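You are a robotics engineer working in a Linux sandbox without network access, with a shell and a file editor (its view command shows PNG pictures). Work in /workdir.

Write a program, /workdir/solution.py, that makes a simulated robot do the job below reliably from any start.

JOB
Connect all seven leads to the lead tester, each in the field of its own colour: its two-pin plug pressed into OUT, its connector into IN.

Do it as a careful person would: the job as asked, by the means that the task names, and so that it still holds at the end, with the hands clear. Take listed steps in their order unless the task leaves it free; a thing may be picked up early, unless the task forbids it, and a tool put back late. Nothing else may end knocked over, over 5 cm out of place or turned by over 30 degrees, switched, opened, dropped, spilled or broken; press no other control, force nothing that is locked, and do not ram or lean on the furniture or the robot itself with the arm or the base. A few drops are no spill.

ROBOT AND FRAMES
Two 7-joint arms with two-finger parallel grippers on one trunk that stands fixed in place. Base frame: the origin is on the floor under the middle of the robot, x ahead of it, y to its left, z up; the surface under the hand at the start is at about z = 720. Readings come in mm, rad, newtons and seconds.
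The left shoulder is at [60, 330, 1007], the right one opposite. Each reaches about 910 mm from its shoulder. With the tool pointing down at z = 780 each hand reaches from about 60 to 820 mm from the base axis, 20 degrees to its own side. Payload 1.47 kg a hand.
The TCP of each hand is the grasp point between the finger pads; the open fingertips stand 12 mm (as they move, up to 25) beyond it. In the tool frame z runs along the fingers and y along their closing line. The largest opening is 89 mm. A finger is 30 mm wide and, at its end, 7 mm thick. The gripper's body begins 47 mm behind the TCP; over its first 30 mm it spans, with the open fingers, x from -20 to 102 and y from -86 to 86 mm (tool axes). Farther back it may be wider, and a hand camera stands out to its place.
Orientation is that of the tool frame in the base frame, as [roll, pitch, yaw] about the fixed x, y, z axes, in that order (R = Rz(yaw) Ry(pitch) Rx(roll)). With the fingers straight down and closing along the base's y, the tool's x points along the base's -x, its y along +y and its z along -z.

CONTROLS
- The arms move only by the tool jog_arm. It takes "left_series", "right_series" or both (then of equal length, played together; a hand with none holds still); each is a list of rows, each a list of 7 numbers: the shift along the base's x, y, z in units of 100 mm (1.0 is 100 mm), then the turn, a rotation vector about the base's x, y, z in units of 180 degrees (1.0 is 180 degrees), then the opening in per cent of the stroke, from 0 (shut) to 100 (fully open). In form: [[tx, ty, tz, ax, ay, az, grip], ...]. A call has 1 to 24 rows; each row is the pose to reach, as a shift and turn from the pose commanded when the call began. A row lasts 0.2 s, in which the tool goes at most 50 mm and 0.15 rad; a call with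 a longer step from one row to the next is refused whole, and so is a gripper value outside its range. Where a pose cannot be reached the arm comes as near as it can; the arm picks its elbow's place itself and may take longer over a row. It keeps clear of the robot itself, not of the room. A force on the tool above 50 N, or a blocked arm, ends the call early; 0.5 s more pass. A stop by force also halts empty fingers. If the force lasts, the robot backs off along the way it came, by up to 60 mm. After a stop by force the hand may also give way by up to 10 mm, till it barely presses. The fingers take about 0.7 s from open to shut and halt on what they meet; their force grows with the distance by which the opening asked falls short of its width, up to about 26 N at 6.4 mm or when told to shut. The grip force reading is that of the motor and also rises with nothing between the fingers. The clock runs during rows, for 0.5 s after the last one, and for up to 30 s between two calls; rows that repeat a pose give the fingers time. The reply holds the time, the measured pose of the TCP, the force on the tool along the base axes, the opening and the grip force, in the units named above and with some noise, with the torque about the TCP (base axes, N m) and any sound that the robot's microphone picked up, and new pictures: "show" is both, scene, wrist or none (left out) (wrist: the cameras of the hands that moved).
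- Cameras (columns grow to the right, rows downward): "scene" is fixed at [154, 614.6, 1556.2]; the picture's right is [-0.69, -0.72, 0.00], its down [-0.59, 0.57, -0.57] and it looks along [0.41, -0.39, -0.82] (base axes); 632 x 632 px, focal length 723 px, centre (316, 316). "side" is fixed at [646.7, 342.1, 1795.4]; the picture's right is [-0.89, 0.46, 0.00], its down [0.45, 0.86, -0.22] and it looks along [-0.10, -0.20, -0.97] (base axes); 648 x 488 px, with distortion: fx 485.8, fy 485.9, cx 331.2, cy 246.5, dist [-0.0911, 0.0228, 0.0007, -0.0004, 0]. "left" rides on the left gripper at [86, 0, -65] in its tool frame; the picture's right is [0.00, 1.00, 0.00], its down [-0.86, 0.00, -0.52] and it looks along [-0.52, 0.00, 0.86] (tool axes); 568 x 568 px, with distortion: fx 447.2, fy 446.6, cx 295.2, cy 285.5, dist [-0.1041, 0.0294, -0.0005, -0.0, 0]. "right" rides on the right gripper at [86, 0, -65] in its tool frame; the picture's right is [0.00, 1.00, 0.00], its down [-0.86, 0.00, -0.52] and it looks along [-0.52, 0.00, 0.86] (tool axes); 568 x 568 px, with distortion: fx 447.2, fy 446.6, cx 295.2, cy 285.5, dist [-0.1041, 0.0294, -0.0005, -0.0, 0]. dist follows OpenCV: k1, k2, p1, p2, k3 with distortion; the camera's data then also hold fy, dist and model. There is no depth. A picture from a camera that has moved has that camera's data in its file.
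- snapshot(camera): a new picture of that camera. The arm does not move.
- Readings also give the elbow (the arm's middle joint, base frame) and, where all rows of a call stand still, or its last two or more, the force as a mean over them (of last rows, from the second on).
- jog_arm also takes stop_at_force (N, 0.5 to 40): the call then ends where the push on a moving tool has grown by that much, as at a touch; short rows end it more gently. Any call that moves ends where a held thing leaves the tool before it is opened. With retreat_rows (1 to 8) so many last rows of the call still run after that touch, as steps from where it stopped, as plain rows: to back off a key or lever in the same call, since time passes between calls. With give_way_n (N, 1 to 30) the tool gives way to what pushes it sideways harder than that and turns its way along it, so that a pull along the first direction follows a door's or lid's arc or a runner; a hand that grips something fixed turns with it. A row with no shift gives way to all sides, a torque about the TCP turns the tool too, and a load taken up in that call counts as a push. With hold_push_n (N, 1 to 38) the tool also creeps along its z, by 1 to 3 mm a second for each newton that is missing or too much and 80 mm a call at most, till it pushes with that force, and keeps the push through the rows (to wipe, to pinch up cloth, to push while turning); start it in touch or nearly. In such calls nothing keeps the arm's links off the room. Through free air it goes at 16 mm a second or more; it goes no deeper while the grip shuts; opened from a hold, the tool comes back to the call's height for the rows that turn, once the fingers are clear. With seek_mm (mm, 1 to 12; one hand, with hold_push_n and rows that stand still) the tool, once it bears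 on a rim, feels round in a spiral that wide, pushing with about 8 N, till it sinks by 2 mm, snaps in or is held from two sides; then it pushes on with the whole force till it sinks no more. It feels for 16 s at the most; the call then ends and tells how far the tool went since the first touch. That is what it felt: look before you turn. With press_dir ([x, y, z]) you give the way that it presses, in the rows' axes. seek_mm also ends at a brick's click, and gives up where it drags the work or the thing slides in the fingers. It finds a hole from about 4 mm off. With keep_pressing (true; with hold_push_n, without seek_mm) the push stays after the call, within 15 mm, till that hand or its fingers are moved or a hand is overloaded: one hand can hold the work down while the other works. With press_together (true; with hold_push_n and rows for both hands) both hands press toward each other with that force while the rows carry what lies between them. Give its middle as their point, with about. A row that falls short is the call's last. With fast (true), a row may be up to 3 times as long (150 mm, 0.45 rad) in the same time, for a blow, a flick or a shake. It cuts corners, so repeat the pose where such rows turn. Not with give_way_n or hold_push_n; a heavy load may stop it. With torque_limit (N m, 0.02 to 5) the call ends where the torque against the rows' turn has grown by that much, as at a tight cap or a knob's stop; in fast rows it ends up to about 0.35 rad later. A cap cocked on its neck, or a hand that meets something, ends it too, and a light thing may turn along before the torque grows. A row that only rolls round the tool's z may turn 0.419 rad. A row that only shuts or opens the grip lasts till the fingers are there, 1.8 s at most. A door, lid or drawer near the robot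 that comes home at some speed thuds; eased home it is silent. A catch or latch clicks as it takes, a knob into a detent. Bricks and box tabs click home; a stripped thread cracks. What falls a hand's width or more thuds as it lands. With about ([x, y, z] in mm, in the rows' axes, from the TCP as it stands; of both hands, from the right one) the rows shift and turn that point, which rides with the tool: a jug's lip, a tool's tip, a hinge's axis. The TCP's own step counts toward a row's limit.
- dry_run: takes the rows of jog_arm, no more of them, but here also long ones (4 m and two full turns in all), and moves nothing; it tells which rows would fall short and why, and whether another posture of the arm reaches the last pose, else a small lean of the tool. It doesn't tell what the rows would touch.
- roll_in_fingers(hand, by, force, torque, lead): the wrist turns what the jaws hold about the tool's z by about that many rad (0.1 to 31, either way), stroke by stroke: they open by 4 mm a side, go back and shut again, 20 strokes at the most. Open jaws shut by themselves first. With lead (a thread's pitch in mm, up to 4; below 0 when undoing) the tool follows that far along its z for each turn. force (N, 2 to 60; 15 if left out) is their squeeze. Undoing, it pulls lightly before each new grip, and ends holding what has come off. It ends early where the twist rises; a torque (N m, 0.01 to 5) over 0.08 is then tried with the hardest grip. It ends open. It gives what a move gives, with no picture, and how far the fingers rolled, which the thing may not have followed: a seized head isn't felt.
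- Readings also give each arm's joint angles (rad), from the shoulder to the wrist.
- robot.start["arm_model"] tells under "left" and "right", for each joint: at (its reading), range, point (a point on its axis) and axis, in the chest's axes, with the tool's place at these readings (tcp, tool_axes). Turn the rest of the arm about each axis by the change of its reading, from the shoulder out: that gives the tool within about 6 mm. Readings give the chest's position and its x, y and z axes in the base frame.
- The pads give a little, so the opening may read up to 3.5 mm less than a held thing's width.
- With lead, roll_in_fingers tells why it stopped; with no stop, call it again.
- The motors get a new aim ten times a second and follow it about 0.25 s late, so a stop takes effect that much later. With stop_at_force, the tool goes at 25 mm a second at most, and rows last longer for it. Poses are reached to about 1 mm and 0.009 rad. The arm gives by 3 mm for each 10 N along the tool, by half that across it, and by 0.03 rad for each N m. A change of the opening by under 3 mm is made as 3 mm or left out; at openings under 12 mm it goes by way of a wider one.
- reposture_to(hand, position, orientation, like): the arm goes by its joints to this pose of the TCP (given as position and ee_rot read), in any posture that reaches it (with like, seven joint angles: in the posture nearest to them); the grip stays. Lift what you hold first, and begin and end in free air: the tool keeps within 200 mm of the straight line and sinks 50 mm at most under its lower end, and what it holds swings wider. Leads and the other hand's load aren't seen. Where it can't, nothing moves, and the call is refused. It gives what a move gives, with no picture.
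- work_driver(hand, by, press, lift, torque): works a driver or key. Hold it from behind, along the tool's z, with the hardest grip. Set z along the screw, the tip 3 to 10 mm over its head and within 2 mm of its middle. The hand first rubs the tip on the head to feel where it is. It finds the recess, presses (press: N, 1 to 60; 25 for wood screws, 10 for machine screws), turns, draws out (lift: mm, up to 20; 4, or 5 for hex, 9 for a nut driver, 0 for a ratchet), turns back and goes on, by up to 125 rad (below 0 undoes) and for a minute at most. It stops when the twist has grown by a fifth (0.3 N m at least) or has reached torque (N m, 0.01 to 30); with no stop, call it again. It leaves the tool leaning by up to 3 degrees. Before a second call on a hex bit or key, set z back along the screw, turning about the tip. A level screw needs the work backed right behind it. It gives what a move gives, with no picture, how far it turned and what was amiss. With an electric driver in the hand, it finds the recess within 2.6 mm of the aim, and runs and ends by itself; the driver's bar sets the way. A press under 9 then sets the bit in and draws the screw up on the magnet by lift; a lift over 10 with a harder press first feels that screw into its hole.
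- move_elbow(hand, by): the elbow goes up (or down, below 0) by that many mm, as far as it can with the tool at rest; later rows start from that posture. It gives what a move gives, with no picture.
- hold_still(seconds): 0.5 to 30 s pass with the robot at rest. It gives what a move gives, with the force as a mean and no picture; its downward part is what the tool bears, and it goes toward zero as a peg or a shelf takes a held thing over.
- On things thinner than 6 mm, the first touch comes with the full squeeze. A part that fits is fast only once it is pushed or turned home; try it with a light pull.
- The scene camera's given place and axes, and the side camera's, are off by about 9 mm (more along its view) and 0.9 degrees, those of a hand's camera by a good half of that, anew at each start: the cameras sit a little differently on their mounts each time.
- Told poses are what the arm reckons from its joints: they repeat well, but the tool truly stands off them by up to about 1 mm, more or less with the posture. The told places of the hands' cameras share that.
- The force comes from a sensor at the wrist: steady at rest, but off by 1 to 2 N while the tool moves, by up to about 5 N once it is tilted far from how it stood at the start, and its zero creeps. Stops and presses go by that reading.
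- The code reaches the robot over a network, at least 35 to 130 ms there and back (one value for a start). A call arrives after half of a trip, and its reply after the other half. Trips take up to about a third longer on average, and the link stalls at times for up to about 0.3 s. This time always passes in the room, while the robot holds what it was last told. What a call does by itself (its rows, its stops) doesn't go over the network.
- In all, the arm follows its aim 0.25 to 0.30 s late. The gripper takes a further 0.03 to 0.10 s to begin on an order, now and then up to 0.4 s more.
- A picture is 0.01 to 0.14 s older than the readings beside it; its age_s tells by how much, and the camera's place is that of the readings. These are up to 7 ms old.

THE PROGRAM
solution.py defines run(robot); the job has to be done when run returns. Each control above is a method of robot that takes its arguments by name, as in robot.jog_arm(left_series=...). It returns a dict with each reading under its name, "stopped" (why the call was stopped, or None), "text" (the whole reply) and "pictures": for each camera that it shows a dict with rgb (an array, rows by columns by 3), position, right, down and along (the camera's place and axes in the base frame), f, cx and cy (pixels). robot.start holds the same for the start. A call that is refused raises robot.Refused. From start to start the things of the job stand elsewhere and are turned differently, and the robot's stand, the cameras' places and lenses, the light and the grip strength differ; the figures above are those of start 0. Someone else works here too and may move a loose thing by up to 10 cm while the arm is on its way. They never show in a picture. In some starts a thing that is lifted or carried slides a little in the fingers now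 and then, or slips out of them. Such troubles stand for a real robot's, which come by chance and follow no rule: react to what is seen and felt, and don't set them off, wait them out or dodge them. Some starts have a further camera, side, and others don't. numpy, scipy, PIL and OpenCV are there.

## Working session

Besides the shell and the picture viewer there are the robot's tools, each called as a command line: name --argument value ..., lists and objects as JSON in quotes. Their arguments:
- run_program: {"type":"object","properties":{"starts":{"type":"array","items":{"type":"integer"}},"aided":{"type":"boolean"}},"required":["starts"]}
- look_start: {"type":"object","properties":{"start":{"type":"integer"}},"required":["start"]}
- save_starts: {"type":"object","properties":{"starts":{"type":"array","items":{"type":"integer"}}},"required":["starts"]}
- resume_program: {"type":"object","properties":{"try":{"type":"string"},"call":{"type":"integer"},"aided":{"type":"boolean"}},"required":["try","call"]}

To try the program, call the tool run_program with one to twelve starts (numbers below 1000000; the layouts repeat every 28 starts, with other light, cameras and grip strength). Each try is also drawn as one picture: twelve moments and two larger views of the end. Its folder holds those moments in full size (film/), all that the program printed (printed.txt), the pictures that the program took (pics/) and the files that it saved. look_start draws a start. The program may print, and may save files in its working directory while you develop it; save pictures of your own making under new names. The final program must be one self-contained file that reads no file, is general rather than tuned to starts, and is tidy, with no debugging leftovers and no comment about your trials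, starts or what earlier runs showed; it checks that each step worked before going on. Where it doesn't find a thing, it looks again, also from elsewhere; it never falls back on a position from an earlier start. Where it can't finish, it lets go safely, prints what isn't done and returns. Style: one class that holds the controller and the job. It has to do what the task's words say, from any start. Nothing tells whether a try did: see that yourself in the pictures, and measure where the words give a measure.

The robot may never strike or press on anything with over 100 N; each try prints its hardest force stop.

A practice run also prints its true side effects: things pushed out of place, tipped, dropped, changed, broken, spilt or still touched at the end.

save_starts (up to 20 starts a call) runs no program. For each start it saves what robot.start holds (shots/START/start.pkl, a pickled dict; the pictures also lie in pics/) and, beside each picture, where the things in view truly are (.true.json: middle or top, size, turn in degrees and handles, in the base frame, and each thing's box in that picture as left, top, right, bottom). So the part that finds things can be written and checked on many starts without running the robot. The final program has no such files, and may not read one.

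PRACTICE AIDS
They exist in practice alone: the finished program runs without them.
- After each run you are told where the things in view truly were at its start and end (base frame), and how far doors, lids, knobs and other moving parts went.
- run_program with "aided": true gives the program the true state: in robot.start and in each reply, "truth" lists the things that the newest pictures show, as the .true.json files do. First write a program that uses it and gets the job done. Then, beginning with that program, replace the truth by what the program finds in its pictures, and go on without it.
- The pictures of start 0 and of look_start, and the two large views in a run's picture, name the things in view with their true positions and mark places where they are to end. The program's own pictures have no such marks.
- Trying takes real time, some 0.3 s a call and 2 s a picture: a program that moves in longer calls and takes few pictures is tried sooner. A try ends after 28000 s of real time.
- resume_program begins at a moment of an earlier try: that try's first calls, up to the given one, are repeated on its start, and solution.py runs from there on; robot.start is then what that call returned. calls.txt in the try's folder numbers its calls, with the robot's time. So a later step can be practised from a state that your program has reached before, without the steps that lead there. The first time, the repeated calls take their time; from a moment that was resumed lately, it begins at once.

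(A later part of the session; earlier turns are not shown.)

```bash
cd /workdir; cat src/a_geom.py src/a_hand.py src/b_tester.py
```

```text
import functools
import itertools

import numpy as np
import cv2
from scipy.optimize import least_squares
from scipy.spatial.transform import Rotation

X, Y, Z = np.eye(3)
HANDS = ('left', 'right')
SIDE = {'left': 1, 'right': -1}
OPEN = 88.9
DOWN = np.diag([-1.0, 1.0, -1.0])
TABLE = 720.0


# ---------------------------------------------------------------- geometry
# A pose is a 4 x 4 matrix in mm.

def turn(vector):
    return cv2.Rodrigues(np.asarray(vector, float))[0]


def turn_vector(matrix):
    return Rotation.from_matrix(matrix[:3, :3]).as_rotvec()


def pose(position=(0, 0, 0), axes=np.eye(3)):
    out = np.eye(4)
    out[:3, :3], out[:3, 3] = axes, position
    return out


def inverse(T):
    return pose(-T[:3, :3].T @ T[:3, 3], T[:3, :3].T)


def apply(T, points):
    return np.asarray(points, float) @ T[:3, :3].T + T[:3, 3]


def shifted(T, by):
    return pose(T[:3, 3] + by, T[:3, :3])


def small_move(six):
    return pose(six[:3], turn(six[3:6]))


def flat_pose(x, y, z, yaw):
    return pose((x, y, z), turn(Z * yaw))


def yaw_of(T):
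    return np.arctan2(T[1, 0], T[0, 0])


def unit(vector):
    return vector / max(np.linalg.norm(vector), 1e-9)


def distance(A, B):
    """How far two poses are apart: mm and rad."""
    return np.linalg.norm(A[:3, 3] - B[:3, 3]), np.linalg.norm(turn_vector(A @ inverse(B)))


def is_near(A, B, mm, rad):
    return bool((np.array(distance(A, B)) < (mm, rad)).all())


# ---------------------------------------------------------------- cameras
# A view is a dict: a hand camera's picture freed of distortion, the camera's pose as told and as calibrated,
# and the mask of the pixels that are blind (outside the picture or on the fingers).

SIZE, FOCUS = 640, 447.0
LENS = np.array([[FOCUS, 0, SIZE / 2], [0, FOCUS, SIZE / 2], [0, 0, 1]])
RAYS = (np.stack([*np.meshgrid(np.arange(SIZE), np.arange(SIZE)), np.ones((SIZE, SIZE))], -1)
        @ np.linalg.inv(LENS).T).astype(np.float32)
CAMERA = np.array([86.0, 0.0, -65.0])


def make_view(picture, hand, tool, gap, mount):
    u, _, vt = np.linalg.svd(np.array([picture[k] for k in ('right', 'down', 'along')], float).T)
    lens = np.array([[picture['f'], 0, picture['cx']], [0, picture.get('fy', picture['f']), picture['cy']], [0, 0, 1]])
    places = cv2.initUndistortRectifyMap(lens, np.array(picture.get('dist', np.zeros(5)), float), None, LENS,
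                                         (SIZE, SIZE), cv2.CV_32FC2)[0]
    rgb = np.ascontiguousarray(picture['rgb'])
    view = {'rgb': cv2.remap(rgb, places, None, cv2.INTER_CUBIC, borderMode=cv2.BORDER_REPLICATE),
            'outside': ((places < 1) | (places > np.array(rgb.shape[1::-1]) - 2)).any(-1),
            'told': pose(picture['position'], u @ vt), 'hand': hand, 'tool': tool, 'gap': gap}
    return mounted(view, mount)


def mounted(view, mount):
    """Sets the camera's pose, and what follows from it, for a correction of its mount."""
    view['pose'] = view['told'] @ mount
    fingers = covered(view, *(apply(view['tool'], block) for block in finger_blocks(view['gap'])))
    view['blind'] = cv2.dilate(fingers, np.ones((11, 11), np.uint8)) | view['outside']
    view['blind'][[0, -1]] = view['blind'][:, [0, -1]] = 1
    return view


def project(camera, points):
    q = apply(inverse(camera), points)
    return np.clip(q[..., :2] / np.maximum(q[..., 2:], 5.0), -9, 9) * FOCUS + SIZE / 2


def covered(view, *bodies):
    """Mask of the pixels that show these convex bodies (each a set of points in the base frame)."""
    mask = np.zeros((SIZE, SIZE), np.uint8)
    for points in bodies:
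        cv2.fillConvexPoly(mask, cv2.convexHull(np.round(project(view['pose'], points)).astype(np.int32)), 1)
    return mask


def open_sight(view, pixels):
    return sample(view['blind'], pixels) == 0


def sample(image, pixels):
    pixels = pixels.astype(np.float32)
    return cv2.remap(image, pixels[..., 0], pixels[..., 1], cv2.INTER_LINEAR, borderMode=cv2.BORDER_REPLICATE)


def grid(x0, x1, y0, y1, step):
    """Points of a plane's patch; rows run along x and columns along y."""
    x, y = np.meshgrid(np.arange(x0, x1 + step / 2, step), np.arange(y0, y1 + step / 2, step), indexing='ij')
    return np.stack([x, y, np.zeros_like(x)], -1)


def box_points(half_x, half_y, z0, z1, step):
    """A list of points that fill a box."""
    return (grid(-half_x, half_x, -half_y, half_y, step)[:, :, None] + Z * np.arange(z0, z1 + 1, step)[:, None]).reshape(-1, 3)


def peak(score):
    """Place (row, column; between the cells) and height of a map's maximum."""
    at = np.array(np.unravel_index(np.argmax(score), score.shape))
    fine = at.astype(float)
    for axis, step in enumerate(np.eye(2, dtype=int)):
        if 0 < at[axis] < score.shape[axis] - 1:
            a, b, c = score[tuple(at - step)], score[tuple(at)], score[tuple(at + step)]
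            fine[axis] += 0.5 * (a - c) / min(a - 2 * b + c, -1e-9)
    return fine, float(score[tuple(at)])


# ---------------------------------------------------------------- the hand

def other(hand):
    return HANDS[1 - HANDS.index(hand)]


def tip_length(gap):
    """How far the fingertips stand beyond the TCP at an opening."""
    return 12.0 + np.sqrt(55.0 ** 2 - (gap / 2 - 9.0) ** 2) - 42.0


def box_corners(x0, x1, y0, y1, z0, z1):
    return np.array([(x, y, z) for x in (x0, x1) for y in (y0, y1) for z in (z0, z1)], float)


def finger_blocks(gap):
    """Convex blocks (tool frame) that hold the fingers and their links."""
    tip, half = tip_length(gap), gap / 2
    blocks = [box_corners(-15, 15, half, half + 7, tip - 45, tip),
              box_corners(-13, 13, half, half + 14, tip - 50, tip - 14),
              np.vstack([box_corners(-14, 14, half, half + 22, tip - 50, tip - 36),
                         box_corners(-14, 14, half, half + 42, tip - 66, tip - 56)])]
    return blocks + [block * (1, -1, 1) for block in blocks]


def box_edges(x0, x1, y0, y1, z0, z1, step):
    """Points along the edges of a box."""
    corners = box_corners(x0, x1, y0, y1, z0, z1)
    return np.unique(np.vstack([np.linspace(a, b, int(np.abs(a - b).max() / step) + 2)
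                                for a in corners for b in corners if (a < b).sum() == 1 and (a == b).sum() == 2]), axis=0)


@functools.lru_cache(None)
def hand_balls(gap):
    """Balls (x, y, z, radius; tool frame) that outline the hand at an opening, with a margin."""
    tip, half = tip_length(gap), gap / 2
    finger = [(box_edges(-15, 15, half, half + 7, tip - 14, tip, 11), 0),
              (box_edges(-13, 13, half, half + 14, tip - 36, tip - 14, 14), 1),
              (box_edges(-14, 14, half + 10, half + 22, tip - 48, tip - 36, 30), 2),
              (box_edges(-14, 14, 30, 53 + 0.75 * half + 4, tip - 72, tip - 58, 20), 3)]
    pieces = finger + [(points * (1, -1, 1), radius) for points, radius in finger] + [
        (box_edges(-20, 20, -52, 52, -75, -47, 22), 4), (box_edges(-38, 38, -45, 45, -185, -85, 35), 5),
        (box_edges(-55, -30, -25, 25, -118, -78, 26), 4), (box_edges(66, 108, -16, 16, -100, -60, 22), 6)]
    return np.vstack([np.c_[points, np.full(len(points), radius)] for points, radius in pieces])


def hand_at(tool, gap):
    balls = hand_balls(round(gap))
    return np.c_[apply(tool, balls[:, :3]), balls[:, 3]]


def lowest(balls):
    return (balls[:, 2] - balls[:, 3]).min()


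def facing(heading, lean=0.0):
    """Tool axes with the camera on the side of a heading and the fingers leaning that way."""
    return turn(Z * (heading - np.pi)) @ DOWN @ turn(Y * lean)


def looking_at(place, direction, reach, heading):
    """Tool pose whose camera sees a place along a direction, from reach mm away and clear of the fingers."""
    line = np.array([-np.sin(0.38), 0.0, np.cos(0.38)])
    axes = facing(heading)
    axis = np.cross(axes @ line, direction)
    axes = turn(unit(axis) * np.arcsin(np.linalg.norm(axis))) @ axes
    return pose(place - direction * reach - axes @ CAMERA, axes)

# ---------------------------------------------------------------- the tester
# Its frame lies on its top at the middle field's OUT: x away from the IN row, y along the row.

FIELDS = ('grey', 'green', 'brown', 'blue', 'white', 'red', 'black')
FIELD_PAINT = {'grey': (150, 150, 152), 'green': (50, 135, 70), 'brown': (110, 62, 42), 'blue': (50, 95, 180),
               'white': (235, 235, 230), 'red': (195, 45, 42), 'black': (42, 42, 45)}
PITCH = 48.0
IN_ROW = -56.0
PIN_OFFSET = 9.5
TESTER_HEIGHT = 55.0
TESTER_NEAR, TESTER_FAR, TESTER_END = -82.0, 34.0, 178.0


def socket_place(colour, kind):
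    return np.array([0.0 if kind == 'plug' else IN_ROW, PITCH * (FIELDS.index(colour) - 3), 0.0])


def opening_places():
    """Middles of the 21 openings: per field the two holes of OUT, then IN."""
    return np.array([socket_place(colour, kind) + side * PIN_OFFSET * Y for colour in FIELDS
                     for kind, side in (('plug', -1), ('plug', 1), ('connector', 0))])


OPENINGS = opening_places()


def panel_picture(points):
    """Colours of the tester's top at points of its frame."""
    x, y = points[..., 0], points[..., 1]
    index = np.clip(np.round(y / PITCH) + 3, 0, 6).astype(int)
    side = np.abs(y - PITCH * (index - 3))
    out = np.full(x.shape + (3,), 205.0, np.float32)
    field = (side < 21.5) & (x > -75) & (x < 18.5)
    out[field] = np.array([FIELD_PAINT[c] for c in FIELDS])[index[field]]
    out[((side < 17) & (np.abs(x) < 10)) | ((side < 14) & (np.abs(x - IN_ROW) < 9))] = 215
    out[(np.hypot(side - PIN_OFFSET, x) < 2.65) | ((side < 9) & (np.abs(x - IN_ROW) < 4.75))] = 30
    return out


def contrast(rgb):
    """Brightness and two colour differences, on a logarithmic scale."""
    r, g, b = np.moveaxis(np.log(rgb.astype(np.float32) + 12), -1, 0)
    return np.stack([(r + g + b) / 3, r - g, b - (r + g) / 2], -1)


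def find_tester(views, step=3.0):
    """Rough pose of the tester and how well its panel matches (up to 1)."""
    plane = grid(250, 980, -480, 640, step) + Z * (TABLE + TESTER_HEIGHT)
    top, weight = np.zeros(plane.shape, np.float32), np.zeros(plane.shape[:2], np.float32)
    for view in views:
        pixels = project(view['pose'], plane)
        seen = open_sight(view, pixels) / np.linalg.norm(plane - view['pose'][:3, 3], axis=-1).astype(np.float32)
        better = seen > weight
        top[better] = sample(contrast(cv2.GaussianBlur(view['rgb'], (0, 0), 1.2)), pixels)[better]
        weight = np.maximum(weight, seen)
    top[weight == 0] = np.median(top[weight > 0], axis=0)
    top -= cv2.GaussianBlur(top, (0, 0), 30 / step)
    patch = grid(-150, 150, -201, 201, step)
    middle = X * (TESTER_NEAR + TESTER_FAR) / 2
    best = (-1.0, None)
    for yaw in np.radians(np.arange(-40, 41, 2.0)):
        local = patch @ turn(Z * yaw) + middle
        mask = ((np.abs(local[..., 0] - middle[0]) < 54) & (np.abs(local[..., 1]) < 174)).astype(np.float32)
        model = cv2.GaussianBlur(contrast(panel_picture(local)), (0, 0), 0.6)
        model = (model - model[mask > 0].mean(0)) * mask[..., None]
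        power = cv2.matchTemplate((top ** 2).sum(-1), mask, cv2.TM_CCORR)
        score = cv2.matchTemplate(top, model, cv2.TM_CCORR) / np.sqrt((power + 20) * (model ** 2).sum())
        at, height = peak(score)
        if height > best[0]:
            place = plane[0, 0] - patch[0, 0] + np.append(at * step, 0)
            best = (height, pose(place, turn(Z * yaw)) @ pose(-middle))
    return best[1], best[0]


def panel_shows(view, tester):
    """Does a view show the panel at a pose, rather than beside it or not at all?"""
    points = grid(-80, 32, -176, 176, 2)
    colours, model, scores = contrast(view['rgb']), contrast(panel_picture(points)), []
    for shift in (0 * X, 7 * Y, -7 * Y, *np.outer((-50, -25, -7, 7, 25, 50), X)):
        pixels = project(view['pose'], apply(tester, points + shift))
        shown = open_sight(view, pixels)
        a, b = (c[shown] - c[shown].sum(0) / (shown.sum() + 1) for c in (sample(colours, pixels), model))
        scores.append((a * b).sum() / np.sqrt((a * a).sum() * (b * b).sum() + 100))
    return scores[0] >= max(0.3, *scores)


def opening_template(half_x, half_y, step, is_pocket):
    fine = grid(-half_x - step * 0.375, half_x + step * 0.375, -half_y - step * 0.375, half_y + step * 0.375, step / 4)
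    x, y = fine[..., 0], fine[..., 1]
    dark = (np.abs(x) < 4.75) & (np.abs(y) < 9) if is_pocket else np.hypot(x, y) < 2.65
    return cv2.GaussianBlur(cv2.resize(1 - dark.astype(np.float32), None, fx=0.25, fy=0.25,
                                       interpolation=cv2.INTER_AREA), (0, 0), 0.5 / step)


def see_openings(view, tester, reach):
    """Indices and pixels of the openings that show unhidden within reach (mm) of where they are expected."""
    step = 0.25
    grey = cv2.cvtColor(view['rgb'], cv2.COLOR_RGB2GRAY).astype(np.float32)
    found = {}
    for is_pocket, half_x, half_y in ((False, 5.5, 5.5), (True, 7.5, 12.0)):
        template = opening_template(half_x, half_y, step, is_pocket)
        patch = grid(-half_x - reach, half_x + reach, -half_y - reach, half_y + reach, step)
        for index, place in enumerate(OPENINGS):
            if (index % 3 == 2) != is_pocket:
                continue
            corners = project(view['pose'], apply(tester, place + grid(-6, 6, -6, 6, 12)))
            if not open_sight(view, corners).all():
                continue
            image = sample(grey, project(view['pose'], apply(tester, place + patch)))
            at, height = peak(cv2.matchTemplate(image, template, cv2.TM_CCOEFF_NORMED))
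            offset = np.append(at * step - reach, 0)
            if height > 0.85 and np.abs(offset).max() < reach - step:
                found[index] = project(view['pose'], apply(tester, place + offset))
    order = sorted(found)
    return np.array(order, int), np.array([found[k] for k in order]).reshape(-1, 2)


def fit_tester(view, tester, indices, pixels, freedom):
    """The tester's pose that explains the seen openings; freedom: how far each of its 6 values may stray."""
    def misfit(six):
        moved = tester @ small_move(six * freedom)
        return np.append((project(view['pose'], apply(moved, OPENINGS[indices])) - pixels).ravel() / 0.3, six)
    fit = least_squares(misfit, np.zeros(6), loss='soft_l1')
    errors = np.linalg.norm(fit.fun[:-6].reshape(-1, 2), axis=1) * 0.3
    return tester @ small_move(fit.x * freedom), errors


def track_tester(view, tester, reach=8.0):
    """The tester's pose in one view and the openings that agree with it, or None."""
    for reach, freedom in ((reach, (9, 9, 2, 0.005, 0.005, 0.04)), (2.5, (3, 3, 3, 0.01, 0.01, 0.02))):
        indices, pixels = see_openings(view, tester, reach)
        if len(indices) < 3:
            return None
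        tester, errors = fit_tester(view, tester, indices, pixels, np.array(freedom))
    good = errors < 1.5
    return (tester, indices[good], pixels[good]) if good.sum() >= 3 else None


def calibrate(sightings, tester):
    """Fit the cameras' mounts and the tester's pose to sightings: (view, indices, pixels)."""
    mount_spread = np.array([5, 5, 5, 0.01, 0.01, 0.01])
    arm_spread = np.array([0.4, 0.4, 0.4, 0.001, 0.001, 0.001])

    def unpack(values):
        found = flat_pose(*(tester[:2, 3] + values[:2]), TABLE + TESTER_HEIGHT + values[2] * 3,
                          yaw_of(tester) + values[3] * 0.01)
        return found, {hand: small_move(values[4 + 6 * k:10 + 6 * k] * mount_spread) for k, hand in enumerate(HANDS)}

    def misfit(values):
        found, mounts = unpack(values)
        out = [values[2:3], values[4:]]
        for (view, indices, pixels), stray in zip(sightings, values[16:].reshape(-1, 6)):
            camera = view['told'] @ mounts[view['hand']] @ small_move(stray * arm_spread)
            out.append((project(camera, apply(found, OPENINGS[indices])) - pixels).ravel() / 0.3)
        return np.concatenate(out)

    return unpack(least_squares(misfit, np.zeros(16 + 6 * len(sightings)), loss='soft_l1', f_scale=2.0).x)
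```

```bash
cd /workdir; cat src/c_arm.py src/f_room.py src/g_grips.py
```

```text
# ---------------------------------------------------------------- the arms
# The same joint angles give mirrored postures of the two arms.

PARKED = np.array([-0.55, -1.05, 0.0, 2.35, 0.0, 1.8, -2.0])
SWIVELS = [np.array([0.4 + 0.8 * k, 0.3, -k, 1.7, 0.3 * k, 1.2, -2.0]) for k in (0.0, 0.6, -0.6, 1.2, -1.2)]
TRAVEL_HEIGHT = TABLE + 280


def arm_chain(start, hand):
    """The arm's joints and tool in the base frame, at the joint readings 'at'."""
    model = start['arm_model'][hand]
    chest = pose(start['chest position'], np.array(start['chest axes'], float).T)
    axes = np.array([unit(chest[:3, :3] @ a) for a in np.array(model['axis'], float)])
    cross = np.array([np.cross(np.eye(3), a) for a in axes])
    return {'at': np.array(model['at']), 'range': np.array(model['range']), 'axes': axes,
            'cross': cross, 'square': cross @ cross, 'points': apply(chest, model['point']),
            'tool': chest @ pose(model['tcp'], np.array(model['tool_axes'], float).T)}


def arm_at(chain, joints):
    """Tool pose, and a point on and the direction of each joint's axis."""
    change = (joints - chain['at'])[:, None, None]
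    turns = np.eye(3) + np.sin(change) * chain['cross'] + (1 - np.cos(change)) * chain['square']
    R, t, points, axes = np.eye(3), np.zeros(3), [], []
    for point, axis, own in zip(chain['points'], chain['axes'], turns):
        points.append(R @ point + t)
        axes.append(R @ axis)
        R = R @ own
        t = points[-1] - R @ point
    return pose(t, R) @ chain['tool'], np.array(points), np.array(axes)


def follow(chain, joints, goal):
    """Joints after the arm has followed its aim to a nearby pose, the tool's pose, and the joints' places and axes."""
    low, high = chain['range'].T
    at, points, axes = arm_at(chain, joints)
    for _ in range(3):
        error = np.append((goal[:3, 3] - at[:3, 3]) / 1000, cv2.Rodrigues(goal[:3, :3] @ at[:3, :3].T)[0])
        if error @ error < 1e-7:
            break
        lever = (at[:3, 3] - points) / 1000
        jacobian = np.hstack([axes[:, [1, 2, 0]] * lever[:, [2, 0, 1]] - axes[:, [2, 0, 1]] * lever[:, [1, 2, 0]], axes]).T
        for _ in range(2):
            change = jacobian.T @ np.linalg.solve(jacobian @ jacobian.T + 2e-4 * np.eye(6), error)
            beyond = (joints + change < low) | (joints + change > high)
            if not beyond.any():
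                break
            jacobian = jacobian * ~beyond
        joints = np.clip(joints + change, low, high)
        at, points, axes = arm_at(chain, joints)
    return joints, at, (points, axes)


def step_count(start, target, step, swing):
    return int(np.ceil(max(*np.divide(distance(start, target), (step, swing)), 0.5)))


def between(start, target, share):
    return pose(start[:3, 3] + (target - start)[:3, 3] * share, turn(turn_vector(target @ inverse(start)) * share) @ start[:3, :3])


def steps(start, targets, step=45.0, swing=0.14):
    """Poses along straight lines from the start through the targets, at most step mm and swing rad apart."""
    return [at[0] for at in joint_steps([start], [[target] for target in targets], step, swing)]


def joint_steps(starts, stages, step=45.0, swing=0.14):
    """The same for tools that move together; each stage has a target for each of them."""
    path = []
    for targets in stages:
        count = max(step_count(*ends, step, swing) for ends in zip(starts, targets))
        path += [[between(*ends, k / count) for ends in zip(starts, targets)] for k in range(1, count + 1)]
        starts = targets
    return path


def link_balls(points, axes):
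    """Balls (x, y, z, radius) that hold the arm's links, from the places and axes of its joints."""
    wrist = points[4]
    forearm, knuckle = wrist + axes[4] * ((points[3] - wrist) @ axes[4]), points[6] + axes[6] * ((wrist - points[6]) @ axes[6])
    places = [np.linspace(points[0], points[2], 5), np.linspace(forearm, wrist, 7), np.linspace(knuckle, points[6], 3)]
    places += [middle + np.outer((-1, 1), axis) * 50 for middle, axis in
               ((points[2], axes[3]), (points[3], axes[3]), (forearm, axes[3]), (wrist, axes[5] * 0.8))]
    return np.c_[np.vstack(places), [65] * 5 + [55] * 7 + [50] * 3 + [58] * 6 + [52] * 2]


def arm_blocks(chain, joints, gap):
    """Blocks round an arm and its hand."""
    tool, points, axes = arm_at(chain, joints)
    half = 58 + 0.4 * gap
    return [block(tool, -20, 20, -gap / 2 - 25, gap / 2 + 25, -47, 27), block(tool, -55, 112, -half, half, -190, -40),
            *(block(pose(ball[:3]), *np.tile((-0.9 * ball[3], 0.9 * ball[3]), 3)) for ball in link_balls(points, axes))]


def posture_near(chain, joints, goal):
    """Joints that put the tool at a pose, found from a starting posture; None where that fails."""
    endless = dict(chain, range=chain['range'] * np.array([1, 1, 1, 1, 1, 1, 9])[:, None])
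    at = arm_at(chain, joints)[0]
    for aim in steps(at, [goal], 150, 0.4) + [goal]:
        joints, at, _ = follow(endless, joints, aim)
    joints = np.append(joints[:6], (joints[6] + np.pi) % (2 * np.pi) - np.pi)
    return joints if has_arrived(chain, joints, at, goal) else None


def has_arrived(chain, joints, at, goal):
    """Is the tool at its goal, with some travel left in every joint and a bend in the elbow?"""
    low, high = chain['range'].T
    return (np.abs(at - goal)[:3].max() < 1.5 and np.abs(at - goal)[:3, :3].max() < 0.01
            and (joints > low + 0.05).all() and (joints < high - 0.05).all() and joints[3] > 0.65)


def rehearse(chain, joints, legs):
    """The joints after some legs, each (targets, opening, obstacles); None where the arm can't follow or would touch."""
    start = arm_at(chain, joints)[0]
    for targets, gap, obstacles in legs:
        for goal in steps(start, targets):
            before = joints
            joints, at, links = follow(chain, joints, goal)
            if (not has_arrived(chain, joints, at, goal) or np.abs(joints - before).max() > 0.5
                    or clearance(np.vstack([hand_at(goal, gap), link_balls(*links)]), obstacles) < 0):
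                return None
        start = targets[-1]
    return joints


def rehearse_together(chains, joints, gaps, stages, obstacles):
    """The same for both arms at once, which also have to keep clear of each other."""
    joints = list(joints)
    for goals in joint_steps([arm_at(*arm)[0] for arm in zip(chains, joints)], stages):
        for k in (0, 1):
            others = packed(obstacles + arm_blocks(chains[1 - k], joints[1 - k], gaps[1 - k]))
            joints[k] = rehearse(chains[k], joints[k], [([goals[k]], gaps[k], others)])
            if joints[k] is None:
                return None
    return joints


def raised(chain, tool, gap):
    """The pose over a tool pose from which the hand can travel above everything on the table."""
    return in_reach(chain, shifted(tool, Z * max(TRAVEL_HEIGHT - lowest(hand_at(tool, gap)), 0)))


def stretch(chain, tool):
    """The distance from the shoulder to the wrist that a tool pose needs."""
    x, y, z = apply(inverse(tool), chain['points'][0])
    return np.hypot(np.hypot(x, y) - 76, z + 247)


def in_reach(chain, tool):
    """A pose, drawn toward the shoulder as far as the arm's length asks."""
    inward = unit((chain['points'][0] - tool[:3, 3]) * (1, 1, 0))
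    while stretch(chain, tool) > 625:
        tool = shifted(tool, 10 * inward)
    return tool


# ---------------------------------------------------------------- the room
# An obstacle is a block: (pose of its middle, half sizes).

def block(frame, x0, x1, y0, y1, z0, z1):
    low, high = np.array([(x0, y0, z0), (x1, y1, z1)], float)
    return frame @ pose((low + high) / 2), (high - low) / 2


def packed(blocks):
    return np.array([inverse(frame)[:3] for frame, _ in blocks]), np.array([half for _, half in blocks])


def clearance(balls, obstacles):
    """The least distance between balls and packed blocks; below 0 where they cut."""
    frames, halves = obstacles
    beyond = np.abs(frames[:, :, :3] @ balls[:, :3].T + frames[:, :, 3:]) - halves[..., None]
    return (np.sqrt((np.maximum(beyond, 0) ** 2).sum(1)) + np.minimum(beyond.max(1), 0) - balls[:, 3]).min()


def walls(left):
    """The table, the wall on its left, the shelf over its far side and the robot's mast."""
    return [block(np.eye(4), *sides) for sides in (
        (-200, 1500, -1500, 1500, 0, TABLE), (-500, 1500, left, 1500, 0, 2500),
        (700, 1500, -1500, 1500, 1340, 2500), (-200, -20, -70, 70, 0, 1800))]


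def map_table(views, tester, parts, step=5.0):
    """The table's near edge, its left edge, and blocks round the other things that stand on it."""
    plane = grid(100, 1150, -800, 900, step) + Z * TABLE
    bare, seen = np.zeros((2,) + plane.shape[:2], bool)
    for view in views:
        pixels = project(view['pose'], plane)
        shown = open_sight(view, pixels) & (sample(view['depth'], pixels) > 9000)
        bare |= shown & (sample(view['bare'].astype(np.uint8), pixels) > 0)
        seen |= shown
    _, pieces, stats, _ = cv2.connectedComponentsWithStats(cv2.erode(bare.astype(np.uint8), np.ones((3, 3))), connectivity=4)
    x, y = plane[pieces == 1 + np.argmax(stats[1:, 4])][:, :2].T
    near, far, left = np.percentile(x, 0.2), np.percentile(x, 99.8), np.percentile(y[x > 350], 99.7)
    rest = seen & ~bare & (plane[..., 0] > near + 20) & (plane[..., 0] < far - 20) & (plane[..., 1] < left - 20)
    local = apply(inverse(tester), plane)
    rest &= (np.abs(local[..., 0] + 24) > 90) | (np.abs(local[..., 1]) > TESTER_END + 30)
    for part in parts:
        rest &= np.linalg.norm(plane - part[:3, 3], axis=-1) > 45
    rest = cv2.morphologyEx(rest.astype(np.uint8), cv2.MORPH_OPEN, np.ones((4, 4)))
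    things = []
    for outline in cv2.findContours(rest, cv2.RETR_EXTERNAL, cv2.CHAIN_APPROX_SIMPLE)[0]:
        points = plane[outline[:, 0, 1], outline[:, 0, 0], :2].astype(np.float32)
        middle, sides, degrees = cv2.minAreaRect(points)
        a, b = np.array(sides) / 2 + 8
        things.append(block(flat_pose(*middle, TABLE, np.radians(degrees)), -a, a, -b, b, 0, min(20 + 1.4 * min(a, b), 220)))
    return near, left, things


# ---------------------------------------------------------------- grips and routes
# A grip is the tool's pose in the part's frame. The fingers slant in from the cord's end of a part, so that the hand
# clears the table where the part lies and the tester where it stands upright.

FINGER_FRONT = {'plug': 7.0, 'connector': 8.5}
SEATED = {'plug': 10.0, 'connector': 12.0}
HANGING = TABLE + 440
# Where the connector may wait while the plug goes in: beyond and beside OUT (mm). The first place is for the field at
# the right end alone, whose slack would otherwise fall on the leads that lie there.
WAITING_PLACES = ((90, 170), (-30, 190), (-90, 190), (-140, 170), (-190, 130))
AIR_SLANTS = {'plug': (48,), 'connector': (45, 36, 30, 24)}
# Kinds of grip, the best first. In degrees: the slant, the hand's place round the part (0: over its broad face),
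# and the hand's turn about its own axis (0: the camera is on the tip's side).
SEATING_GRIPS = {'plug': [(60, 0, 0), (52, 0, 0), (47, 0, 0)],
                 'connector': [(45, 0, 0), (55, 0, 0), (36, 0, 0), (65, 0, 0), (28, 0, 0)]}
LIFTING_GRIPS = [(slant, round_part, spin) for round_part in (0, 90) for slant, spin in
                ((0, 0), (0, 180), (20, 0), (-20, 180), (40, 0), (20, 180), (-20, 0), (58, 0), (40, 180))]


def mate_of(end):
    return end[0], 'connector' if end[1] == 'plug' else 'plug'


def slanted_grip(slant, front, depth, gap):
    """Fingers at a slant to the part; they end at x = front, and their lowest corners lie at z = depth."""
    x, z = X * np.cos(slant) + Z * np.sin(slant), X * np.sin(slant) - Z * np.cos(slant)
    end = X * (front - 15 * x[0]) + Z * (depth + 15 * abs(x[2]))
    return pose(end - tip_length(gap) * z, np.c_[x, np.cross(z, x), z])


def rolled(part, degrees):
    return part @ pose(axes=turn(X * np.radians(degrees)))


def spun(frame, degrees):
    return frame @ pose(axes=turn(Z * np.radians(degrees)))


def upright(tester, colour, kind, height):
    """The pose of a part that stands over its socket at a height, its upper face toward the robot."""
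    return tester @ pose(socket_place(colour, kind) + Z * height, np.c_[-Z, -Y, -X])


def part_block(kind, part):
    return block(part, -30, TIP[kind], -WIDTH[kind] / 2, WIDTH[kind] / 2, -LYING[kind], LYING[kind])


def room_for_fingers(pick, width, obstacles):
    return min(clearance(hand_at(pick, gap), obstacles) for gap in (width, width + 14))


def way_in(pick, reach):
    """The pose from which the open fingers come down round a part."""
    return shifted(pick, unit(Z - pick[:3, 1] * pick[2, 1]) * reach)


def turning_route(places, first, last, long_way):
    """Poses through places, with the fingers down and the camera's heading going evenly from first to last."""
    change = (last - first + np.pi) % (2 * np.pi) - np.pi
    change -= long_way * np.sign(change) * 2 * np.pi
    places = even_points(np.array(places), 80)
    return [pose(place, facing(first + change * share)) for place, share in zip(places, np.linspace(0, 1, len(places)))]


def unwound(hand, heading):
    """A heading as an angle within the stretch that the wrist can turn through in front of the robot."""
    return SIDE[hand] * ((SIDE[hand] * heading - 2.2) % (2 * np.pi) - 2 * np.pi + 2.2)
```

```bash
cd /workdir; sed -n 1,340p src/h_job.py
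```

```text
# ---------------------------------------------------------------- the job
# One hand lifts a lead by an end and the other takes the end that hangs down. The plug goes in, then the connector.
# The fields are done from right to left, and each cord's slack is left on the side that is done.

class Setback(Exception):
    """A step didn't work."""


class LeadJob:
    def __init__(self, robot):
        self.robot, self.now = robot, robot.start
        self.chains = {hand: arm_chain(robot.start, hand) for hand in HANDS}
        self.openings = {hand: OPEN for hand in HANDS}
        self.mounts = {hand: np.eye(4) for hand in HANDS}
        self.whites = {}
        self.tester, self.tester_known = None, False
        self.room = walls(560)
        self.loose = {}
        self.guesses = {}
        self.recent = {}
        self.held = {}
        self.failed_picks = []
        self.seated = set()

    # ------------------------------------------------------------ controls

    def tool(self, hand):
        return pose(self.now[hand + '_position'], Rotation.from_euler('xyz', self.now[hand + '_ee_rot']).as_matrix())

    def joints(self, hand):
        return np.array(self.now[hand + '_joint angles'])

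    def gap(self, hand):
        return self.now[hand + '_finger_gap']

    def drive(self, hands, stages, step=45.0, swing=0.14, rest=0, **options):
        """Takes tools along straight lines through stages of targets; returns why they were stopped, or None."""
        path = joint_steps([self.tool(hand) for hand in hands], stages, step, swing)
        path += path[-1:] * rest
        for first in range(0, len(path), 22):
            series = {}
            for hand, goals in zip(hands, zip(*path[first:first + 22])):
                start = self.tool(hand)
                series[hand + '_series'] = np.array([[*(goal - start)[:3, 3] / 100, *turn_vector(goal @ inverse(start)) / np.pi,
                                                      100 * self.openings[hand] / OPEN] for goal in goals]).tolist()
            self.now = self.robot.jog_arm(**series, **options)
            if self.now['stopped']:
                return self.now['stopped']
        return None

    def move(self, hand, *targets, opening=None, **options):
        if opening is not None:
            self.openings[hand] = opening
        return self.drive([hand], [[target] for target in targets or [self.tool(hand)]], **options)

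    def go(self, hand, *targets, **options):
        stopped = self.move(hand, *targets, **options)
        if stopped:
            raise Setback(stopped)

    def go_together(self, stages):
        stopped = self.drive(HANDS, stages, step=30)
        if stopped:
            raise Setback(stopped)

    def reposture(self, hand, goal, joints):
        try:
            self.now = self.robot.reposture_to(hand=hand, position=goal[:3, 3].tolist(), like=joints.tolist(),
                                               orientation=Rotation.from_matrix(goal[:3, :3]).as_euler('xyz').tolist())
        except self.robot.Refused:
            return False
        return not self.now['stopped']

    def picture(self, hand):
        return self.robot.snapshot(camera=hand)['pictures'][hand]

    def look(self, hand):
        view = make_view(self.picture(hand), hand, self.tool(hand), self.gap(hand), self.mounts[hand])
        return classify(view, self.tester, self.whites[hand]) if self.whites else view

    # ------------------------------------------------------------ getting about

    def parked(self, hand):
        return arm_at(self.chains[hand], PARKED)[0]

    def solids(self, hand, without=None):
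        """Blocks round all that this hand may not touch."""
        blocks = list(self.room)
        if hand:
            mate = other(hand)
            blocks += arm_blocks(self.chains[mate], *((self.joints(mate), 28) if mate in self.held else (PARKED, OPEN)))
        if self.tester is not None:
            blocks.append(block(self.tester, TESTER_NEAR - 3, TESTER_FAR + 3, -TESTER_END - 3, TESTER_END + 3, -TESTER_HEIGHT, 0))
        blocks += [part_block(end[1], part) for end, part in self.loose.items() if end != without]
        return blocks + [part_block(end[1], upright(self.tester, *end, SEATED[end[1]])) for end in self.seated if end != without]

    def cords(self):
        """Blocks round the room that cords may take up."""
        blocks = [block(np.eye(4), 180, 1500, -1500, 1500, 0, TABLE + 70)]
        for colour in {colour for colour, _ in self.seated}:
            blocks.append(block(self.tester @ pose(socket_place(colour, 'plug')), -110, 70, -90, 70, 0, 150))
        return blocks

    def ways(self, hand, goal, legs):
        """Ways of the empty hand to a pose from which the legs can be run.

        Each is (targets, posture): the posture, if any, is taken by the joints at the second target."""
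        chain, gap, solids = self.chains[hand], self.openings[hand], self.solids(hand)
        near, wide = packed(solids), packed(solids + self.cords())
        up, over = raised(chain, self.tool(hand), gap), raised(chain, goal, gap)
        for way in ([([goal], gap, wide)], [([up], gap, near), ([over], gap, wide), ([goal], gap, near)]):
            joints = rehearse(chain, self.joints(hand), way)
            if joints is not None and abs(joints[2]) < 0.7 and rehearse(chain, joints, legs) is not None:
                yield [targets[0] for targets, _, _ in way], None
        for swivel in SWIVELS:
            posture = posture_near(chain, swivel, over)
            if posture is not None and rehearse(chain, posture, [([over, goal], gap, near)] + legs) is not None:
                yield [up, over, goal], posture

    def visit(self, hand, goal, legs=()):
        """Brings the empty hand to a pose from which the legs can be run; False where there is no way."""
        for targets, posture in self.ways(hand, goal, list(legs)):
            self.park(other(hand))
            if posture is not None:
                self.rise(hand)
                if not self.reposture(hand, targets[1], posture):
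                    self.park(hand)
                    if not self.reposture(hand, targets[1], posture):
                        continue
            self.go(hand, *(targets if posture is None else [goal]))
            return True
        return False

    def run_any(self, hand, routes, without=None, **options):
        """Runs the first of some routes that the arm can follow without touching anything; False if there is none."""
        solids = packed(self.solids(hand, without))
        for route in routes:
            if rehearse(self.chains[hand], self.joints(hand), [(route, self.gap(hand), solids)]) is not None:
                self.go(hand, *route, **options)
                return True
        return False

    def rise(self, hand):
        up = raised(self.chains[hand], self.tool(hand), self.openings[hand])
        if distance(up, self.tool(hand))[0] > 8:
            self.go(hand, up)

    def straighten(self, hand):
        """Brings the elbow over the line from the shoulder to the wrist; the tool keeps its pose."""
        posture = posture_near(self.chains[hand], SWIVELS[0], self.tool(hand))
        if posture is not None and abs(posture - self.joints(hand))[2] > 0.35 and abs(posture - self.joints(hand))[4:].max() < 2:
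            self.reposture(hand, self.tool(hand), posture)

    def is_out(self, hand):
        return distance(self.parked(hand), self.tool(hand))[0] > 15

    def park(self, hand):
        if self.is_out(hand) and hand not in self.held:
            self.rise(hand)
            if not self.reposture(hand, self.parked(hand), PARKED):
                self.go(hand, self.parked(hand))

    def handy(self, place):
        """The hand to look at a place with: the one that is out already, if it is not too far."""
        return min(HANDS, key=lambda hand: np.linalg.norm(place - self.chains[hand]['points'][0]) - 150 * self.is_out(hand))

    def view_of(self, hand, place, direction, reach):
        """A view of a place along a direction, or None where the hand can't take one."""
        heading = yaw_of(self.tool(hand))
        for change in np.radians((0, 35, -35, 70, -70, 110, -110, 180)):
            goal = looking_at(place, unit(np.array(direction, float)), reach, heading + change)
            if any(posture is None for _, posture in itertools.islice(self.ways(hand, goal, []), 1)):
                self.visit(hand, goal)
                return self.look(hand)
        goal = looking_at(place, unit(np.array(direction, float)), reach, np.pi + SIDE[hand] * 0.7)
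        return self.look(hand) if self.visit(hand, goal) else None

    # ------------------------------------------------------------ taking stock

    def survey(self):
        views = []
        for hand in HANDS:
            for x, y, lean in ((380, 300, 0), (520, 290, -0.17), (520, 60, -0.17), (370, 60, 0)):
                place = (x, SIDE[hand] * y + (40 if y < 100 else 0), 1060)
                if self.visit(hand, pose(place, facing(np.pi + SIDE[hand] * 0.44, lean))):
                    views.append(self.look(hand))
        return views

    def take_stock(self):
        views = self.survey()
        self.tester, match = find_tester(views)
        if match < 0.3:
            raise Setback('the tester is not in sight')
        close = []
        for hand in HANDS[::-1]:
            place = apply(self.tester, (-28, SIDE[hand] * 70, 0))
            for heading, lean, reach in ((10, 0, 260), (10, -35, 200), (60, 25, 200), (100, 50, 190)):
                axes = facing(np.pi + SIDE[hand] * np.radians(heading), np.radians(lean))
                if self.visit(hand, pose(place - axes @ (CAMERA + reach * np.array([-0.34, 0, 0.94])), axes)):
                    close.append(self.look(hand))
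        for reach in (14.0, 5.0):
            tracks = [(view, track_tester(view, self.tester, reach)) for view in views + close]
            self.tester, self.mounts = calibrate([(view, *track[1:]) for view, track in tracks if track], self.tester)
            for view in views + close:
                mounted(view, self.mounts[view['hand']])
        self.whites = {hand: np.median([white for view in views + close if view['hand'] == hand
                                        for white in panel_white(view, self.tester)], axis=0) for hand in HANDS}
        views = [classify(view, self.tester, self.whites[view['hand']]) for view in views]
        for colour in FIELDS:
            self.find_lead(views, colour)
        _, left, things = map_table(views, self.tester, self.loose.values())
        self.room = walls(left) + things
        self.tester_known = True

    def find_lead(self, views, colour):
        """Notes where the ends of a lead lie flat on the table."""
        plane = grid(240, 980, -520, 680, 4).reshape(-1, 3) + Z * (TABLE + 8)
        known = []
        for end in self.free_ends(colour):
            sights = [sight(view, colour, known) for view in views]
            fits = [fit_part(sights, end[1], place, 'lying') for place in lumps(sights, plane, 4)]
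            best = max(fits, key=lambda fit: fit['likeness'], default=None)
            self.loose.pop(end, None)
            if best and best['likeness'] > 0.3:
                self.loose[end] = best['pose']
                known.append((end[1], best['pose']))

    # ------------------------------------------------------------ finding a lead

    def free_ends(self, colour):
        return [(colour, kind) for kind in PIECES if (colour, kind) not in self.seated]

    def known_ends(self, colour):
        """The kinds and poses of a lead's ends that are seated or held."""
        return ([(kind, upright(self.tester, colour, kind, SEATED[kind])) for kind in PIECES if (colour, kind) in self.seated]
                + [(hold['end'][1], self.tool(hand) @ inverse(hold['grip'])) for hand, hold in self.held.items()])

    def look_closely(self, colour, place):
        """Looks from two sides for a lead's ends at a place, and notes those that are there."""
        hand = self.handy(place)
        views = [self.view_of(hand, place, self.tester[:3, :3] @ (0.25, side * 0.45, -1), 280)
                 for side in (SIDE[hand], -SIDE[hand])]
        views, known = [view for view in views if view], self.known_ends(colour)
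        for end in self.free_ends(colour):
            for fit in best_fits(views, end, box_points(90, 90, -40, 40, 4) + place, 3, known)[:1]:
                if fit['likeness'] > 0.35:
                    self.loose[end], self.recent[end] = fit['pose'], views
                    known.append((end[1], fit['pose']))

    def locate(self, colour):
        """Looks for a lead's free ends: where it was last, then all over the table."""
        guess, axes = self.guesses.get(colour, apply(self.tester, -180 * X)), self.tester[:3, :3]
        hand, ends = self.handy(guess), self.free_ends(colour)
        for everywhere in (False, True):
            if everywhere:
                views, room = self.survey(), box_points(370, 600, 8, 120, 7) + (610, 80, TABLE)
            else:
                views = [self.view_of(hand, guess + axes @ (0, side * 70, 0), axes @ (0.2, -side * 0.1, -1), 400)
                         for side in (-SIDE[hand], SIDE[hand])]
                room = box_points(260, 320, 8, 90, 6) + np.append(guess[:2], TABLE)
            views = [view for view in views if view]
            for end in ends:
                for fit in best_fits(views, end, room, 4, self.known_ends(colour))[:2]:
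                    if end not in self.loose:
                        self.look_closely(colour, fit['pose'][:3, 3])
            if any(end in self.loose for end in ends):
                return

    # ------------------------------------------------------------ planning how to take an end up

    def can_seat(self, hand, end, grip):
        return stretch(self.chains[hand], upright(self.tester, *end, SEATED[end[1]]) @ grip) < 638

    def air_hold(self, hand, end):
        """How a hand takes an end that stands or hangs upright; 'seating' tells if it reaches the socket so."""
        kind = end[1]
        grips = [slanted_grip(np.radians(slant), FINGER_FRONT[kind], -LYING[kind] - 6, WIDTH[kind]) for slant in AIR_SLANTS[kind]]
        grip, seating = next(((grip, True) for grip in grips if self.can_seat(hand, end, grip)), (grips[0], False))
        return {'hand': hand, 'end': end, 'grip': grip, 'width': WIDTH[kind], 'seating': seating}

    def role_cost(self, hand, end):
        """How ill it suits that this hand has this end, and the other hand the other end."""
        plug_hand = hand if end[1] == 'plug' else other(hand)
        return (40 * (not self.air_hold(plug_hand, (end[0], 'plug'))['seating'])
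                + 20 * (not self.air_hold(other(plug_hand), (end[0], 'connector'))['seating'])
                + 14 * (plug_hand == 'right' and end[0] != FIELDS[-1]))

    def picks(self, end, seating):
        """Ways to take a loose end: so that it can be seated, or just so that it can be lifted."""
        kind, part, solids, found = end[1], self.loose[end], packed(self.solids(None, end)), []
        grips, rolls, skews, bite = ((SEATING_GRIPS[kind], (0,), (0,), 12) if seating else
                                     (LIFTING_GRIPS, (0, 8, -8, 15, -15), (0, 15, -15), 4))
        for (rank, (slant, round_part, spin)), roll, skew, face in itertools.product(enumerate(grips), rolls, skews, (0, 180)):
            width, half = (2 * LYING[kind], WIDTH[kind] / 2) if round_part else (WIDTH[kind], LYING[kind])
            askew = rolled(spun(rolled(part, face + round_part), skew), roll)
            for depth in np.arange(-half - 3, half - bite - width / 2 * np.sin(np.radians(abs(roll))), 1.0):
                grip = spun(slanted_grip(np.radians(slant), FINGER_FRONT[kind] + max(20 - abs(slant), 0) / 4, depth, width), spin)
                pick, grip = askew @ grip, rolled(np.eye(4), round_part) @ grip
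                hands = [hand for hand in HANDS if stretch(self.chains[hand], pick) < 642
                         and (not seating or self.can_seat(hand, end, grip))]
                if pick[2, 2] > -0.45 or not hands:
                    break
                if room_for_fingers(pick, width, solids) > 0.9:
                    cost = 0.4 * rank + abs(roll) / 6 + abs(skew) / 6 + (depth + half) / 3 + 6 * (not seating)
                    cost += 8 * sum(is_near(pick, failed, 15, 0.5) for failed in self.failed_picks)
                    found += [{'hand': hand, 'end': end, 'pick': pick, 'width': width, 'grip': grip, 'seating': seating,
                               'cost': cost + stretch(self.chains[hand], pick) / 300} for hand in hands]
                    break
        return sorted(found, key=lambda plan: plan['cost'])

    def hanging_place(self, holder):
        """The free place in front of the tester at which a lead's end hangs to be taken."""
        y = apply(inverse(self.tester), (450, SIDE[holder] * 70, 0))[1]
        return np.array([np.clip(apply(self.tester, (-180, y, 0))[0], 350, 430), SIDE[holder] * 70, TABLE + 100])

    def station(self, hold):
        """The tool pose from which the cord of a held end falls toward the robot, to the hanging place."""
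        return pose(self.hanging_place(hold['hand']) + (60, 0, 310), facing(0 if hold['grip'][0, 0] > 0 else np.pi))

    def hanging_routes(self, hold, start):
        """Routes that lift a lead by one end till it hangs free, and bring it round the seated leads to the station."""
        chain, station = self.chains[hold['hand']], self.station(hold)
        x, y, _ = apply(inverse(self.tester), start[:3, 3])
        places, taken = [start[:3, 3]], [socket_place(*end)[1] for end in self.seated]
        if taken and x > -150:
            beside = min(min(y, min(taken) - 150), max(y, max(taken) + 110), key=lambda beside: abs(beside - y))
            places = apply(self.tester, [(x, beside, 0), (-170, beside, 0)])
        places = [in_reach(chain, pose(np.append(place[:2], HANGING), DOWN))[:3, 3] for place in [*places, station[:3, 3]]]
        return [[shifted(start, 50 * Z)] + turning_route(places, yaw_of(start), yaw_of(station), long_way) + [station]
                for long_way in (False, True)]

    def completed(self, plan, routes):
        """The plan with one of the routes to follow the pick, if the arm can run it."""
        hand, width = plan['hand'], plan['width']
        solids = packed(self.solids(hand, plan['end']))
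        for route in routes:
            legs = [([plan['pick']], width + 14, solids), (route, width, solids)]
            if any(self.ways(hand, way_in(plan['pick'], 70), legs)):
```

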